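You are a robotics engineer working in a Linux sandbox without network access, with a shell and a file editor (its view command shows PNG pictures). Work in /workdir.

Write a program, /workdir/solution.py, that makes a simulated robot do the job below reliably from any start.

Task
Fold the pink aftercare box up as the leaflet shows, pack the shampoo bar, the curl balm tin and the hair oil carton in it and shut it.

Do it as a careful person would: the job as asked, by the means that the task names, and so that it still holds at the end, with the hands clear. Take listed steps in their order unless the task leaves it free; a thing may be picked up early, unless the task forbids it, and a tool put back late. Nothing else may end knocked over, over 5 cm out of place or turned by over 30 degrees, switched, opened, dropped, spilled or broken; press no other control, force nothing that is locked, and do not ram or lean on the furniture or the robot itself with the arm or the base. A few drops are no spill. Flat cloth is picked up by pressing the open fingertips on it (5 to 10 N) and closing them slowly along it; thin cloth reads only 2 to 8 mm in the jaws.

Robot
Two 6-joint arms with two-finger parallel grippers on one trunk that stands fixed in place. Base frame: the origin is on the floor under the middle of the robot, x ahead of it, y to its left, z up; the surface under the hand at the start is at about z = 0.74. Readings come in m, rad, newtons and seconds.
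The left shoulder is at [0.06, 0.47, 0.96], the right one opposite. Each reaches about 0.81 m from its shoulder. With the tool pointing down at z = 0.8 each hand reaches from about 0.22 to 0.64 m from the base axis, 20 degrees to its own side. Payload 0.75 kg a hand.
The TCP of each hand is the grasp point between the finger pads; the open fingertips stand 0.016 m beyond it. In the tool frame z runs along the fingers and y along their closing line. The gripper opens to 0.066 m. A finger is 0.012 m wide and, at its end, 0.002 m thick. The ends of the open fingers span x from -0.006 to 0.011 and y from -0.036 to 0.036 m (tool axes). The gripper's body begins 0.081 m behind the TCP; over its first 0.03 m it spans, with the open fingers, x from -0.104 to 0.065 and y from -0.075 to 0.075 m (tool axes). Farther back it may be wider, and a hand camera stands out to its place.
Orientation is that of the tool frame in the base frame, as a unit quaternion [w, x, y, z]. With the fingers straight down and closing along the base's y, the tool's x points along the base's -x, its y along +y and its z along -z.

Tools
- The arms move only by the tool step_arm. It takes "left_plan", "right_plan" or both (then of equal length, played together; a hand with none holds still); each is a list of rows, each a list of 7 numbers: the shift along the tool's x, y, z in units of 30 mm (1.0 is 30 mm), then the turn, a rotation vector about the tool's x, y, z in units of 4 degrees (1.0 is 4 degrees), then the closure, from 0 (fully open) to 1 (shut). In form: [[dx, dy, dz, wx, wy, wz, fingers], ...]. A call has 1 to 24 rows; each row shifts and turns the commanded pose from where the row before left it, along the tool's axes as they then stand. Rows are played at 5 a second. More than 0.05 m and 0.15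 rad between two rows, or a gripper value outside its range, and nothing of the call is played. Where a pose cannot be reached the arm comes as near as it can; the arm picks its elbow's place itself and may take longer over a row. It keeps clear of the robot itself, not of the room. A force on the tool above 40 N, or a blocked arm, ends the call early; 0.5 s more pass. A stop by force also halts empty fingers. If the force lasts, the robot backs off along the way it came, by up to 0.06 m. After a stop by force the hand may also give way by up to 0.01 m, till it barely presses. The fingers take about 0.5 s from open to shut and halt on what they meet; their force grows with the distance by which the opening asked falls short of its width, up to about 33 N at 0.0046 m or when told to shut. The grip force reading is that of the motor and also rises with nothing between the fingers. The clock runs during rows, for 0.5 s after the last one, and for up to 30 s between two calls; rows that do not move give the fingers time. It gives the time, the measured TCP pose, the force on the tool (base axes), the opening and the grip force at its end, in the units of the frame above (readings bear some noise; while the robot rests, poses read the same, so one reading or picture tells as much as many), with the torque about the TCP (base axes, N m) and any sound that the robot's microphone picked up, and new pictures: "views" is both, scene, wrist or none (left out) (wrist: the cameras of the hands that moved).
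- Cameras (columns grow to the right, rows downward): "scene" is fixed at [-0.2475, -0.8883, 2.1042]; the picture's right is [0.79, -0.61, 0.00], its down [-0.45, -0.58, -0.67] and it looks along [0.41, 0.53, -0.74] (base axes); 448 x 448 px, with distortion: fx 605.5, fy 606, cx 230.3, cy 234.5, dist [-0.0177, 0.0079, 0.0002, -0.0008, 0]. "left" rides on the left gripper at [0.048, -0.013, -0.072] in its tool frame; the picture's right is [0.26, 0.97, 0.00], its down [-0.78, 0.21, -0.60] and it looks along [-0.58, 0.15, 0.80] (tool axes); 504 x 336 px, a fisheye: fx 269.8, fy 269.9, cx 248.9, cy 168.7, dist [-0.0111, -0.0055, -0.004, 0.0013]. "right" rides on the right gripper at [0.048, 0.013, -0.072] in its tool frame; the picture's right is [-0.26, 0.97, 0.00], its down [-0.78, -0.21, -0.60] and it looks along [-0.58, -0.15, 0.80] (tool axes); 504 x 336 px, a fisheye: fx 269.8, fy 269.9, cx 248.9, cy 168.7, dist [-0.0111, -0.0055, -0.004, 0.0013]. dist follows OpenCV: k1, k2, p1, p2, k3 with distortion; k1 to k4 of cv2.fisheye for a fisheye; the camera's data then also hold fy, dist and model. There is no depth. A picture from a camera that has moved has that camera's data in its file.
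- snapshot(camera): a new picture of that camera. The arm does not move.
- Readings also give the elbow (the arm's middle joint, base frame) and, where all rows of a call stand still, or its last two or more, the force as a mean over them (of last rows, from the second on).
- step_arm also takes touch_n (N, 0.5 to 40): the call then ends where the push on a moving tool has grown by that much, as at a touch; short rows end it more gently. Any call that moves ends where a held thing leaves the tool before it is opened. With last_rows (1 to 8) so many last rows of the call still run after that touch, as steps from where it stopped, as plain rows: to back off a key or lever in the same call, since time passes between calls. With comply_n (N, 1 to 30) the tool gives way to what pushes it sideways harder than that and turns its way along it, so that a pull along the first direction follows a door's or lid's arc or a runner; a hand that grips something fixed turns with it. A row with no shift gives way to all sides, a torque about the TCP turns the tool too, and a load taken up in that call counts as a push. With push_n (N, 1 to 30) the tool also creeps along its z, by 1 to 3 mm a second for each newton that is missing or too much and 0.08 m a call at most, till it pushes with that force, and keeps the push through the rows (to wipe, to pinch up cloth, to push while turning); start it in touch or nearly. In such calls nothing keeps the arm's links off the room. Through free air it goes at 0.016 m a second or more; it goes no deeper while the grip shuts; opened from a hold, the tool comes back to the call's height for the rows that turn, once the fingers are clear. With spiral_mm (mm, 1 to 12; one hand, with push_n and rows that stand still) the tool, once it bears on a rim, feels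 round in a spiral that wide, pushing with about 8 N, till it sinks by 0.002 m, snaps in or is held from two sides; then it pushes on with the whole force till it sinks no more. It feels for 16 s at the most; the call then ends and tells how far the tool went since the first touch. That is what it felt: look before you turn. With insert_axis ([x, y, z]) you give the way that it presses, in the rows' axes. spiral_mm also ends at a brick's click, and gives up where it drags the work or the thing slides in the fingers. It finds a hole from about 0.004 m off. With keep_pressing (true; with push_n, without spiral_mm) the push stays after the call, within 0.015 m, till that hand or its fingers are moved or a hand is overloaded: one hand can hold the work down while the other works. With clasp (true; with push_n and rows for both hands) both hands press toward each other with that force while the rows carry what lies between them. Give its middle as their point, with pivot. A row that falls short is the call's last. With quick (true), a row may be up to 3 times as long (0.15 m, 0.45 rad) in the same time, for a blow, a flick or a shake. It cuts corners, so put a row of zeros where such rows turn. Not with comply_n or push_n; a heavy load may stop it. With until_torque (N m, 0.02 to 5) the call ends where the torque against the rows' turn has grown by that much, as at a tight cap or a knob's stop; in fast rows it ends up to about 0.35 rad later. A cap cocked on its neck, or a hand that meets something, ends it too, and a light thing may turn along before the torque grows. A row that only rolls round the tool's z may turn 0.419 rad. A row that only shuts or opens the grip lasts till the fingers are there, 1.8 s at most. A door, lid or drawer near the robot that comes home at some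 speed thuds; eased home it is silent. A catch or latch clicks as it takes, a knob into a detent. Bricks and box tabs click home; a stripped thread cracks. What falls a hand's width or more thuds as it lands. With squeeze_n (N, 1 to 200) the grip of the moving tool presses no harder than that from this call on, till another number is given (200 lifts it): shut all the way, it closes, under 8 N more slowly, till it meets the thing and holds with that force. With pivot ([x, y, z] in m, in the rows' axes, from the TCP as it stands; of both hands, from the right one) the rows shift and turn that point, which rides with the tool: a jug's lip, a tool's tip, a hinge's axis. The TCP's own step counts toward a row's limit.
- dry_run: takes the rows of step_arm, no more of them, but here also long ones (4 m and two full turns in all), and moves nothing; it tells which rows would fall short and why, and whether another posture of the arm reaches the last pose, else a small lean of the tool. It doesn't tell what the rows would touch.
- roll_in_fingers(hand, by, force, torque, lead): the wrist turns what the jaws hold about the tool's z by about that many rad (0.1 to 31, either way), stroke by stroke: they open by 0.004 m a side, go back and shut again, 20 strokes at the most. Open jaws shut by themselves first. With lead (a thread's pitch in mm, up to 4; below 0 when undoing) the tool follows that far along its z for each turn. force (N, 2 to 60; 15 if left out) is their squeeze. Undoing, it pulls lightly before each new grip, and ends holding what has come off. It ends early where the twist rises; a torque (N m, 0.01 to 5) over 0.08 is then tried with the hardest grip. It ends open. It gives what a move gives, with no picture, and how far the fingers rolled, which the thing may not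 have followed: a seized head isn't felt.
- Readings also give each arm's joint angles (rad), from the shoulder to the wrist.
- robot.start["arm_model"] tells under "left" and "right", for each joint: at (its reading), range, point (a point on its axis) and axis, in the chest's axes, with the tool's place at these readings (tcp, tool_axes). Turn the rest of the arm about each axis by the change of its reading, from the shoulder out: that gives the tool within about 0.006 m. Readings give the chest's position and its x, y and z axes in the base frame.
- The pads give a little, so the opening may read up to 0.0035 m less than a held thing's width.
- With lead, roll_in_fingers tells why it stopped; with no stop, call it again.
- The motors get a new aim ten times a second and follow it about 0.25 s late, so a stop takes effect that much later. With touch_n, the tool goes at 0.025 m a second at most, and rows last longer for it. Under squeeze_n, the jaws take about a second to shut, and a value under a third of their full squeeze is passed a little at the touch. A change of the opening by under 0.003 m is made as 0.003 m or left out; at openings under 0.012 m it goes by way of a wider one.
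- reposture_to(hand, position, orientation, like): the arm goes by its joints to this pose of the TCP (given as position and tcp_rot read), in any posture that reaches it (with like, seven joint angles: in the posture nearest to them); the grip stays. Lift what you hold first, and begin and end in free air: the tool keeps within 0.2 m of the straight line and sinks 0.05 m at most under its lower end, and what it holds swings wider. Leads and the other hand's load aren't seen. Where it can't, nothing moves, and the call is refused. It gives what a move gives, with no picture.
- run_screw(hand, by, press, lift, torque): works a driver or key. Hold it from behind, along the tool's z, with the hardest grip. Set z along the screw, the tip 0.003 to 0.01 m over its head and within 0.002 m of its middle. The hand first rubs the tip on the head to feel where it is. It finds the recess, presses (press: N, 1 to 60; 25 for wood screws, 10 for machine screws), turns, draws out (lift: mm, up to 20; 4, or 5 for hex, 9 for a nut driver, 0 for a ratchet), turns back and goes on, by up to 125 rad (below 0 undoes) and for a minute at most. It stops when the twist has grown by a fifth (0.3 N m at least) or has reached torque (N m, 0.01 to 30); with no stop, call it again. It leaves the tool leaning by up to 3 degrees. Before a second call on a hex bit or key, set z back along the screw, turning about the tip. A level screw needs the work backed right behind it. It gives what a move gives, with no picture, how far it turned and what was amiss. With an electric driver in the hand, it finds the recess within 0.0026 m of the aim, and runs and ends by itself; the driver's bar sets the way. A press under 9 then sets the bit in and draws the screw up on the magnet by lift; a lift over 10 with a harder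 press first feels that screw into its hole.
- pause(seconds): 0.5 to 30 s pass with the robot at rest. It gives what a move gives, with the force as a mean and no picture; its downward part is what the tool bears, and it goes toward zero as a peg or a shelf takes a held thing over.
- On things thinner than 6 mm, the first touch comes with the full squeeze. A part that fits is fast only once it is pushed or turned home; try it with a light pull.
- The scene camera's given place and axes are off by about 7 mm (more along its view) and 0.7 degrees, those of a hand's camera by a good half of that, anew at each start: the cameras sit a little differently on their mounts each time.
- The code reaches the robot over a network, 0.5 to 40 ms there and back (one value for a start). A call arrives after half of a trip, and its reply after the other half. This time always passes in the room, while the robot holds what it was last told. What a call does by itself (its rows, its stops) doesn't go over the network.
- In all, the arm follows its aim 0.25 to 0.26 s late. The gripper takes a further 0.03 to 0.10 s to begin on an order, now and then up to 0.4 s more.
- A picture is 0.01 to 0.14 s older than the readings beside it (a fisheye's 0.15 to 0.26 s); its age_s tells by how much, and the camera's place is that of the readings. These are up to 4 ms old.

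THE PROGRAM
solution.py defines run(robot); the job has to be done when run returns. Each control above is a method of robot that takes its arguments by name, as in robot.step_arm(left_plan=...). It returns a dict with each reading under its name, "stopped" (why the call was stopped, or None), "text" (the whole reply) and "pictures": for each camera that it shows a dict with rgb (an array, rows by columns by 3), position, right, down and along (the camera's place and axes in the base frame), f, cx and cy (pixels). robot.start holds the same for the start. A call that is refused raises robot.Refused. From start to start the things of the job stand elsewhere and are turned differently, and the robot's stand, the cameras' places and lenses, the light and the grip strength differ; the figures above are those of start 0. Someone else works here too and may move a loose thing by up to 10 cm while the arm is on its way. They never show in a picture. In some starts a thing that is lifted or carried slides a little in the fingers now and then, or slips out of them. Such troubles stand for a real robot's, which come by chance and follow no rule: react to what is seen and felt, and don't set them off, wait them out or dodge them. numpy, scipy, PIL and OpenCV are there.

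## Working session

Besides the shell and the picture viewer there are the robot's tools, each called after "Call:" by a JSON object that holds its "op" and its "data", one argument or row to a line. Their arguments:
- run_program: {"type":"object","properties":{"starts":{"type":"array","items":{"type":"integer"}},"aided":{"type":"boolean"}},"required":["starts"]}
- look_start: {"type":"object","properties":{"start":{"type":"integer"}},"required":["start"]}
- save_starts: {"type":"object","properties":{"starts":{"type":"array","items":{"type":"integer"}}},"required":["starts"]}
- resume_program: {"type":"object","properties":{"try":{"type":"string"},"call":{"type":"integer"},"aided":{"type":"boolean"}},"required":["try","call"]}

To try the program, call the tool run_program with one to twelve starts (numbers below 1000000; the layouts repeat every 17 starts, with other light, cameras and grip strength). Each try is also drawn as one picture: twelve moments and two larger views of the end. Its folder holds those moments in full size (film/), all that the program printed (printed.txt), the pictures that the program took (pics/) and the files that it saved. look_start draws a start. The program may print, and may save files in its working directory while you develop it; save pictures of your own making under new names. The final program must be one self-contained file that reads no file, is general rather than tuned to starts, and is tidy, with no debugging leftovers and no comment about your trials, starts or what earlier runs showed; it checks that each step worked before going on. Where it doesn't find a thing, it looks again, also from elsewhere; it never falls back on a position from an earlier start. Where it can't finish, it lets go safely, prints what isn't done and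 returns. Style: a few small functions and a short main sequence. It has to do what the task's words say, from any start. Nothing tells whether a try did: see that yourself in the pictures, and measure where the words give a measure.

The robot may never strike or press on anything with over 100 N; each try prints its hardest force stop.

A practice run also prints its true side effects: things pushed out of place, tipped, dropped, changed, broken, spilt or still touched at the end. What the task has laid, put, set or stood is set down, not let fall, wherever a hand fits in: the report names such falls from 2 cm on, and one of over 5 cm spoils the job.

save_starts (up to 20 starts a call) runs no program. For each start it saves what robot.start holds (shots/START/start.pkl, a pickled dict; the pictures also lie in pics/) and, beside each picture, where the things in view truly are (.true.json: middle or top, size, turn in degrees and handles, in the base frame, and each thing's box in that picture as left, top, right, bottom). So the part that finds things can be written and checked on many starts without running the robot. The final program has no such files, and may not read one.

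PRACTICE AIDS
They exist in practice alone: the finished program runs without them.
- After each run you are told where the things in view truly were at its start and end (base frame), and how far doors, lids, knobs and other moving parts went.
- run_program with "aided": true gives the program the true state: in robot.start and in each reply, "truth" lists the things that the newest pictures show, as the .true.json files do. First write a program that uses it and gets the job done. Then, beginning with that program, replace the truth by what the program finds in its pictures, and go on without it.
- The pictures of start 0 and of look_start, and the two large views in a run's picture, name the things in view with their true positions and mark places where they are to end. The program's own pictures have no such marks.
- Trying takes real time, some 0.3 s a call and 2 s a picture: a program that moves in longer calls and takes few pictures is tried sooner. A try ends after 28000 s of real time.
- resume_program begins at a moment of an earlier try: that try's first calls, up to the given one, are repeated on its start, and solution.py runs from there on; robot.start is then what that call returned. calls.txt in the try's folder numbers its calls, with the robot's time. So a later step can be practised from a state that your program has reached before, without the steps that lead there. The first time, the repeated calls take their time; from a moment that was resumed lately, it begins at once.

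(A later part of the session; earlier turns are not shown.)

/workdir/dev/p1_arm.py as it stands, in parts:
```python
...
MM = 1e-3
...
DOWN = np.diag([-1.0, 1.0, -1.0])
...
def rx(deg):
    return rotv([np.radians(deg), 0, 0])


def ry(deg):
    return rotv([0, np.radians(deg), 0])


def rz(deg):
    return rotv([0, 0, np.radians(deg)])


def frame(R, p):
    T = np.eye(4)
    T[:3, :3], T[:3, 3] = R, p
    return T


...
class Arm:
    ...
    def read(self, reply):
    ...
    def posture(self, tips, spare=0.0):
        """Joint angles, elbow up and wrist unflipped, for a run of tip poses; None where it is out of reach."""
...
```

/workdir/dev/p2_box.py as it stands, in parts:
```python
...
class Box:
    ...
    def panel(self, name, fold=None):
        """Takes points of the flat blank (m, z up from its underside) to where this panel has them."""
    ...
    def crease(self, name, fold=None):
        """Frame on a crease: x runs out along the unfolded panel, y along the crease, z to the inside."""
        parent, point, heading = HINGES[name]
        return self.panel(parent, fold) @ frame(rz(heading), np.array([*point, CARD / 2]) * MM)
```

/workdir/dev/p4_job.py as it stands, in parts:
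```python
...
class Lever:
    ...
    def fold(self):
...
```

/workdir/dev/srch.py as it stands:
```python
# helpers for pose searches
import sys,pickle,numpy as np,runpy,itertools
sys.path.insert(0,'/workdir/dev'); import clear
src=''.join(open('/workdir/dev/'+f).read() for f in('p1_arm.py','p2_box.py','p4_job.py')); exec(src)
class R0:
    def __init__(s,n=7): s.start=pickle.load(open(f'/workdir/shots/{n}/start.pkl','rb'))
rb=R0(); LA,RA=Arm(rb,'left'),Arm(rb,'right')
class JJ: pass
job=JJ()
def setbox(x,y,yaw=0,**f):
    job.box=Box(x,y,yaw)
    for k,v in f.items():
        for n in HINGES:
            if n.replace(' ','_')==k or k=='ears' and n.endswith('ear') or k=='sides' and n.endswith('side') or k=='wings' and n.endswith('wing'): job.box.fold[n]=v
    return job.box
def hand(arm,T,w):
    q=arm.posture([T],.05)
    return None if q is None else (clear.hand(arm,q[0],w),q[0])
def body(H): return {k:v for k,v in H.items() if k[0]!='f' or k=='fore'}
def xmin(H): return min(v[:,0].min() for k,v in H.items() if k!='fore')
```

View /tmp/a.png

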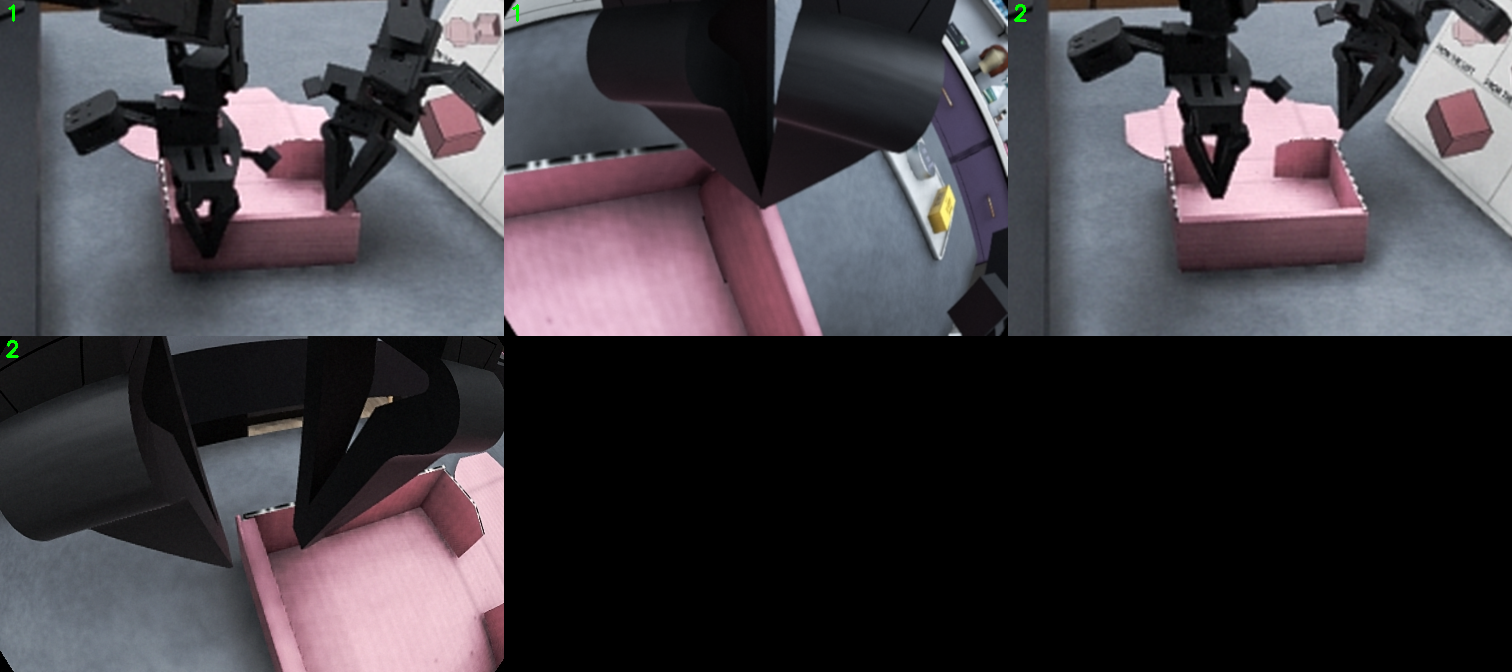

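```bash
cd /workdir/dev
cat > /tmp/s1.py <<'E'
exec(open('/workdir/dev/srch.py').read())
def wingpose(box,name,angle,r,y,slant,roll):
    up=-1 if 'right' in name else 1
    F=box.crease(name)
    return F@frame(ry(-angle)@rx(90*up)@ry(slant)@rz(roll)@DOWN, ry(-angle)@[r*MM,-up*(y-197)*MM,0])
box=setbox(.372,.08,0,sides=89,ears=86,front_wall=90,wall_top=80,inner_wall=100,back_wall=50,lid=10)
name='right lid wing'
def pen(H,panel):
    T=np.linalg.inv(box.panel(panel)); from matplotlib_free import inside
    return 0
def depth(T,panel):
    # least height of hand points over the panel's inner face, where they lie over the panel
    pts={k:v for k,v in clear.PARTS.items()}; pts['f']=np.r_[clear.FING+[0,1.2,0],(clear.FING+[0,1.2,0])*[1,-1,1]]
    A=np.linalg.inv(box.panel(panel))@T; best=(99,'')
    O=np.array(clear.OUT[panel],np.float32)
    for k,v in pts.items():
        p=v@A[:3,:3].T+A[:3,3]*1000
        m=(p[:,1]>O[:,1].min())&(p[:,1]<O[:,1].max())&(abs(p[:,0])<O[:,0].max()-(p[:,1]-O[:,1].min())*(.29 if panel=='lid flap' else 0))
        if m.any() and p[m,2].min()-3<best[0]: best=(round(p[m,2].min()-3),k)
    return best
for roll in (0,180):
 for slant in (0,15,25,35):
  for r,y in((33,238),):
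    print(roll,slant,r,y,[(a,depth(wingpose(box,name,a,r,y,slant,roll),'lid'),depth(wingpose(box,name,a,r,y,slant,roll),'lid flap')) for a in(140,150,160)])
for bw,lid in((48,5),(60,10),(75,10)):
  box.fold.update({'back wall':bw,'lid':lid})
  for name in('right lid wing','left lid wing'):
    for roll in(0,180):
        q=LA.posture([wingpose(box,name,a,33,238,20*a/155,roll) for a in np.linspace(0,155,8)],.05)
        print(bw,lid,name,roll,None if q is None else q[[0,3,7]].round(2).tolist())
E
python3 /tmp/s1.py
```

```text
0 0 33 238 [(140, (2, 'f'), (-16, 'f')), (150, (-3, 'f'), (-22, 'f')), (160, (-8, 'f'), (-26, 'f'))]
0 15 33 238 [(140, (7, 'f'), (-4, 'f')), (150, (1, 'f'), (-12, 'f')), (160, (-5, 'f'), (-19, 'f'))]
0 25 33 238 [(140, (10, 'f'), (4, 'f')), (150, (3, 'f'), (-6, 'f')), (160, (-3, 'f'), (-16, 'f'))]
0 35 33 238 [(140, (13, 'f'), (6, 'rail')), (150, (6, 'f'), (-16, 'rail')), (160, (-2, 'f'), (-37, 'rail'))]
180 0 33 238 [(140, (-1, 'f'), (-21, 'f')), (150, (-5, 'f'), (-26, 'f')), (160, (-9, 'f'), (-29, 'f'))]
180 15 33 238 [(140, (4, 'f'), (-8, 'f')), (150, (-1, 'f'), (-15, 'f')), (160, (-6, 'f'), (-21, 'f'))]
180 25 33 238 [(140, (8, 'f'), (0, 'f')), (150, (2, 'f'), (-8, 'f')), (160, (-4, 'f'), (-17, 'f'))]
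180 35 33 238 [(140, (11, 'f'), (6, 'rail')), (150, (5, 'f'), (-16, 'rail')), (160, (-2, 'f'), (-37, 'rail'))]
48 5 right lid wing 0 [[0.19, 0.45, 1.71, 0.78, 1.01, -0.24], [0.31, 0.4, 1.65, 0.58, 1.07, -1.15], [0.42, 0.1, 2.18, 0.71, 0.45, -2.77]]
48 5 right lid wing 180 [[0.2, 0.43, 1.74, 0.78, 0.99, 2.89], [0.3, 0.39, 1.67, 0.59, 1.06, 1.98], [0.4, 0.11, 2.17, 0.72, 0.46, 0.36]]
48 5 left lid wing 0 None
48 5 left lid wing 180 [[0.38, -0.12, 2.54, 1.0, 0.73, -0.39], [0.55, -0.14, 2.41, 0.68, 0.65, 1.22], [0.36, 0.19, 2.05, 0.62, 1.14, 2.63]]
60 10 right lid wing 0 [[0.39, 0.44, 1.51, 0.37, 1.08, 0.23], [0.52, 0.48, 1.38, 0.23, 1.23, -0.72], [0.66, 0.16, 1.94, -0.07, 0.67, -1.94]]
60 10 right lid wing 180 None
60 10 left lid wing 0 [[0.73, -0.13, 2.31, 0.38, 0.75, -2.67], [0.85, -0.01, 2.11, 0.12, 0.85, -1.19], [0.59, 0.27, 1.78, 0.35, 1.27, -0.04]]
60 10 left lid wing 180 None
75 10 right lid wing 0 [[0.57, 0.57, 1.22, 0.08, 1.31, 0.55], [0.68, 0.69, 1.0, -0.0, 1.53, -0.49], [0.83, 0.34, 1.64, -0.32, 1.02, -1.71]]
75 10 right lid wing 180 None
75 10 left lid wing 0 [[0.94, 0.04, 2.02, 0.06, 1.01, -2.23], [1.02, 0.21, 1.78, -0.08, 1.16, -0.93], [0.76, 0.43, 1.48, 0.17, 1.5, 0.28]]
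75 10 left lid wing 180 None
```

```bash
cd /workdir; ls dev runs | head -120; wc -l dev/*.py
```

```text
dev:
bak
base0.py
bundle.py
clear.py
curl.txt
dbg.py
errm.py
exp_base.py
fake.py
film.py
fing.py
fing2.py
flap.txt
flatfit.py
fric.py
fric2.py
fric3.py
fric4.py
fric5.py
fric6.py
fric7.py
kin.py
lg
ltag.txt
mk.sh
p1_arm.py
p2_box.py
p4_job.py
plot.py
srch.py
top.py
u.py

runs:
002_start0
003_start1
003_start7
004_start7
005_start7
006_start12
006_start7
007_start7
008_start7
009_start7
010_start7
011_start7
012_start7
013_start7
014_start7
015_start7
016_start7
017_start7
018_start7
019_start7
020_start7
021_start7
022_start7
023_start7
024_start7
025_start7
026_start7
027_start7
028_start7
029_start7
030_start7
031_start7
032_start7
033_start7
034_start7
035_start7
036_start7
037_start7
038_start7
039_start7
040_start7
041_start7
042_start7
   19 dev/base0.py
   66 dev/bundle.py
   40 dev/clear.py
   54 dev/dbg.py
   21 dev/errm.py
   57 dev/exp_base.py
   69 dev/fake.py
   15 dev/film.py
   18 dev/fing.py
   68 dev/fing2.py
   62 dev/flatfit.py
   11 dev/fric.py
   12 dev/fric2.py
   19 dev/fric3.py
   22 dev/fric4.py
   21 dev/fric5.py
   12 dev/fric6.py
   16 dev/fric7.py
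   38 dev/kin.py
  243 dev/p1_arm.py
   41 dev/p2_box.py
  281 dev/p4_job.py
   14 dev/plot.py
   20 dev/srch.py
   10 dev/top.py
   42 dev/u.py
 1291 total
```

```bash
cd /workdir/dev; cat p1_arm.py p2_box.py
```

```text
"""Folds the pink mailer box, packs the three goods and shuts the lid."""
import cv2
import numpy as np
from scipy.spatial.transform import Rotation

MM = 1e-3
JOINTS = [0, 1, 3, 4, 5, 6]
OPEN = 0.066
ELBOW_MIN = 0.55
TABLE = 0.74
TIP = np.array([3.4, 0.0, 15.65]) * MM
DOWN = np.diag([-1.0, 1.0, -1.0])


def rotv(v):
    return cv2.Rodrigues(np.asarray(v, float))[0]


def logr(R):
    return Rotation.from_matrix(R).as_rotvec()


def rx(deg):
    return rotv([np.radians(deg), 0, 0])


def ry(deg):
    return rotv([0, np.radians(deg), 0])


def rz(deg):
    return rotv([0, 0, np.radians(deg)])


def frame(R, p):
    T = np.eye(4)
    T[:3, :3], T[:3, 3] = R, p
    return T


def apply(T, points):
    return np.asarray(points) @ T[:3, :3].T + T[:3, 3]


def blend(A, B, s):
    R = A[:3, :3] @ rotv(s * logr(A[:3, :3].T @ B[:3, :3]))
    return frame(R, (1 - s) * A[:3, 3] + s * B[:3, 3])


def gap(A, B):
    return np.linalg.norm(A[:3, 3] - B[:3, 3]), np.linalg.norm(logr(A[:3, :3].T @ B[:3, :3]))


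class Mishap(Exception):
    """A step did not go as planned."""


class Arm:
    """One arm: its kinematics, its calibration and what its motors were last told."""

    STIFFNESS = np.array([62, 290, 220, 40, 85, 12])
    SAG = np.array([0, 23, 20, 45, 45, 0]) * 1e-3
    DRAG = np.array([2, 2, 2, 2, 2, 0]) * 1e-3
    LOAD_DRAG = np.array([0, 12, 11, 30, 30, 0]) * 1e-3

    def __init__(self, robot, name):
        self.robot, self.name = robot, name
        model = robot.start["arm_model"][name]
        chest = np.array(robot.start["chest position"])
        self.at = np.array(model["at"])[JOINTS]
        self.range = np.array(model["range"])[JOINTS]
        self.points = np.array(model["point"])[JOINTS] + chest
        axes = np.array(model["axis"])[JOINTS]
        self.axes = axes / np.linalg.norm(axes, axis=1, keepdims=True)
        self.home = frame(Rotation.from_matrix(np.array(model["tool_axes"]).T).as_matrix(), model["tcp"] + chest)
        reach = self.points[4] - self.points[0]
        self.heading = np.arctan2(reach[1], reach[0])
        self.offset, self.shift = np.zeros(6), np.zeros(3)
        self.read(robot.start)
        self.width, self.carrying = min(self.opening, OPEN), False
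        self.forget()

    def forget(self):
        self.aim, self.told = self.q.copy(), self.q.copy()
        self.bias, self.way, self.push = np.zeros(6), np.zeros(6), np.zeros(3)

    def chain(self, q):
        T, points, axes = np.eye(4), [], []
        for point, axis, angle in zip(self.points, self.axes, q - self.at):
            points.append(apply(T, point))
            axes.append(T[:3, :3] @ axis)
            R = rotv(axis * angle)
            T = T @ frame(R, point - R @ point)
        return T @ self.home, np.array(points), np.array(axes)

    def tip(self, q=None):
        """True pose of the point midway between the fingertips."""
        T = self.chain((self.q if q is None else q) + self.offset)[0]
        return frame(T[:3, :3], apply(T, TIP) + self.shift)

    def solve(self, tip, q):
        """Joint readings near q that put the fingertips at a true pose, and by how much they miss it."""
        goal = apply(tip, -TIP) - self.shift
        for _ in range(60):
            now, points, axes = self.chain(q + self.offset)
            miss = np.r_[goal - now[:3, 3], 0.2 * logr(tip[:3, :3] @ now[:3, :3].T)]
            if np.abs(miss).max() < 2e-5:
                break
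            J = np.r_[np.cross(axes, now[:3, 3] - points).T, 0.2 * axes.T]
            step = J.T @ np.linalg.solve(J @ J.T + 2e-5 * np.eye(6), miss)
            q = q + step * min(1, 0.3 / np.abs(step).max())
            q = np.clip(q, self.range[:, 0] + 0.05, self.range[:, 1] - 0.05)
            q[2] = max(q[2], ELBOW_MIN)
        return q, np.linalg.norm(miss)

    def read(self, reply):
        q = np.array(reply[self.name + "_joint angles"])[JOINTS]
        tcp, points, axes = self.chain(q)
        J = np.cross(axes, tcp[:3, 3] - points).T
        miss = reply[self.name + "_position"] - tcp[:3, 3]
        self.q = q + J.T @ np.linalg.solve(J @ J.T + 0.02 * np.eye(3), miss)
        self.force = np.array(reply[self.name + "_ft_force"])
        self.opening = reply[self.name + "_width"]
        self.reply = reply

    def lead(self, q, push):
        """Motor aim that holds the joints at q against sag and friction while the fingertips push."""
        tcp, points, axes = self.chain(q)
        masses = ((points[2], 2, 0.5), (points[4], 4, 0.5), (apply(tcp, [0, 0, -0.1]), 6, 1.0))
        load = sum(m * (np.arange(6) < n) * np.cross(axes, points - p)[:, 2] for p, n, m in masses)
        self.way = np.clip(self.way + (q - self.aim) / 3e-3, -1, 1)
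        if push[2] < 0:
            self.way[1:3] = 1, 0
        self.aim = q
        effort = np.cross(axes, apply(tcp, TIP) - points) @ push / self.STIFFNESS
        return q + self.way * (self.DRAG + self.LOAD_DRAG * np.abs(load)) - self.SAG * load + self.bias + effort

    def row(self, told, width):
        step = np.linalg.inv(self.chain(self.told)[0]) @ self.chain(told)[0]
        self.told, self.width = told, width
        row = (*step[:3, 3] / 0.03, *np.degrees(logr(step[:3, :3])) / 4, np.clip(1 - width / OPEN, 0, 1))
        return [float(v) for v in row]

    def play(self, orders, **options):
        """Send (motor aim, opening) orders. Card that slides off a fingertip is no reason to stop."""
        while orders:
            rows, done = [], []
            for i, (told, width) in enumerate(orders):
                length, turn = gap(self.chain(self.told)[0], self.chain(told)[0])
                n = int(max(length / 0.045, turn / 0.135)) + 1
                if len(rows) + n > 24:
                    break
                rows += [self.row(q, width) for q in np.linspace(self.told, told, n + 1)[1:]]
                done += [i] * (n - 1) + [i + 1]
            self.read(self.robot.step_arm(**{self.name + "_plan": rows}, **options))
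            stop = self.reply["stopped"]
            if stop and "left the tool" in stop and not self.carrying:
                self.told = self.q.copy()
                orders = orders[max(done[int(stop.split()[3]) - 1] - 1, 0):]
            elif stop:
                self.forget()
                self.width = min(self.opening, OPEN)
                raise Mishap(stop)
            else:
                orders = orders[done[-1]:]

    def route(self, goals, step):
        """Joint angles and jaw openings, row by row, through (tip pose, opening) goals."""
        route, q, width = [], self.aim, self.width
        for goal, new_width in goals:
            start = self.tip(q)
            length, turn = gap(start, goal)
            n = int(max(length / step, turn / min(5 * step, 0.12))) + 1
            for s in np.arange(1, n + 1) / n:
                q, miss = self.solve(blend(start, goal, s), q)
                route.append((q, width + s * (new_width - width)))
            if miss > 4 * MM:
                raise Mishap("the %s hand does not reach" % self.name)
            width = new_width
        return route

    def follow(self, route, push=(0, 0, 0), wait=0, **options):
        before, self.push, orders = self.push, np.array(push, float), []
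        for i, (q, width) in enumerate(route):
            s = min(1, (i + 1) / min(3, len(route)))
            orders.append((self.lead(q, before + s * (self.push - before)), width))
        self.play(orders + orders[-1:] * wait, **options)

    def go(self, goals, step=0.02, **options):
        self.follow(self.route(goals, step), **options)

    def grip(self, width, squeeze=200, wait=4):
        self.follow([(self.aim, width)], self.push, wait, squeeze_n=squeeze)

    def trim(self, most=0.012, share=0.8):
        """Take the miss of the last move into account in the next ones."""
        self.bias = np.clip(self.bias + share * (self.aim - self.q), -most, most)

    def press(self, newtons):
        """Push down where the fingertips stand, correcting by the force that is felt."""
        push = np.array([0.0, 0.0, -newtons])
        for _ in range(3):
            self.follow([(self.aim, self.width)], push, wait=3)
            if abs(self.force[2] - newtons) < 3:
                break
            push[2] = np.clip(push[2] + 0.8 * (self.force[2] - newtons), -newtons - 10, -1)

    def posture(self, tips, spare=0.0):
        """Joint angles, elbow up and wrist unflipped, for a run of tip poses; None where it is out of reach."""
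        away = tips[0][:2, 3] - self.points[0][:2]
        waist = self.at[0] + self.axes[0][2] * (np.arctan2(away[1], away[0]) - self.heading)
        for roll in (0.0, 2.0, -2.0):
            q, run = np.array([waist, 0.4, 1.5, 0.0, 1.2, roll]), []
            for tip in tips:
                q, miss = self.solve(tip, q)
                if miss > MM or q[4] < 0.1 or abs(q[5]) > self.range[5, 1] - 0.05 - spare:
                    break
                run.append(q)
            else:
                return np.array(run)
        return None

    def travel(self, tip, width, clear):
        """Go through free air, at least at height clear, to a tip pose."""
        lifted = [T.copy() for T in (self.tip(self.aim), tip)]
        for T in lifted:
            T[2, 3] = max(T[2, 3], clear)
        run = self.posture([lifted[1], tip])
        if run is None:
            raise Mishap("the %s hand does not reach" % self.name)
        if self.tip()[2, 3] < clear - 0.01:
            self.go([(lifted[0], self.width)], 0.035)
        self.swing(run[0])
        self.go([(tip, width)], 0.03, squeeze_n=200)

    def swing(self, q):
        """Go by the joints to a posture; the motors' aim is then known anew."""
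        self.forget()
        self.told = self.lead(q, self.push)
        T = self.chain(self.told)[0]
        x, y, z, w = Rotation.from_matrix(T[:3, :3]).as_quat()
        self.read(self.robot.reposture_to(hand=self.name, position=T[:3, 3].tolist(), orientation=[w, x, y, z],
                                          like=np.insert(self.told, 2, 0).tolist()))


CARD = 3.0
HINGES = {  # panel: parent, a point of its crease on the flat blank (mm), the direction in which it runs out
    "right side": ("base", (81.5, 0), 0),
    "left side": ("base", (-81.5, 0), 180),
    "right front ear": ("right side", (81.5, -73.2), -90),
    "right back ear": ("right side", (81.5, 73.2), 90),
    "left front ear": ("left side", (-81.5, -73.2), -90),
    "left back ear": ("left side", (-81.5, 73.2), 90),
    "front wall": ("base", (0, -76.5), -90),
    "wall top": ("front wall", (0, -125.7), -90),
    "inner wall": ("wall top", (0, -132.6), -90),
    "back wall": ("base", (0, 76.5), 90),
    "lid": ("back wall", (0, 125.7), 90),
    "right lid wing": ("lid", (77, 197), 0),
    "left lid wing": ("lid", (-77, 197), 180),
    "lid flap": ("lid", (0, 268.6), 90),
}


class Box:
    """Where the blank lies and how far each crease is folded (degrees)."""

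    def __init__(self, x, y, yaw):
        self.x, self.y, self.yaw = x, y, yaw
        self.fold = dict.fromkeys(HINGES, 0.0)

    def panel(self, name, fold=None):
        """Takes points of the flat blank (m, z up from its underside) to where this panel has them."""
        if name == "base":
            return frame(rz(self.yaw), [self.x, self.y, TABLE])
        parent, point, heading = HINGES[name]
        point = np.array([*point, CARD / 2]) * MM
        R = rz(heading) @ ry(-{**self.fold, **(fold or {})}[name]) @ rz(-heading)
        return self.panel(parent, fold) @ frame(R, point - R @ point)

    def crease(self, name, fold=None):
        """Frame on a crease: x runs out along the unfolded panel, y along the crease, z to the inside."""
        parent, point, heading = HINGES[name]
        return self.panel(parent, fold) @ frame(rz(heading), np.array([*point, CARD / 2]) * MM)
```

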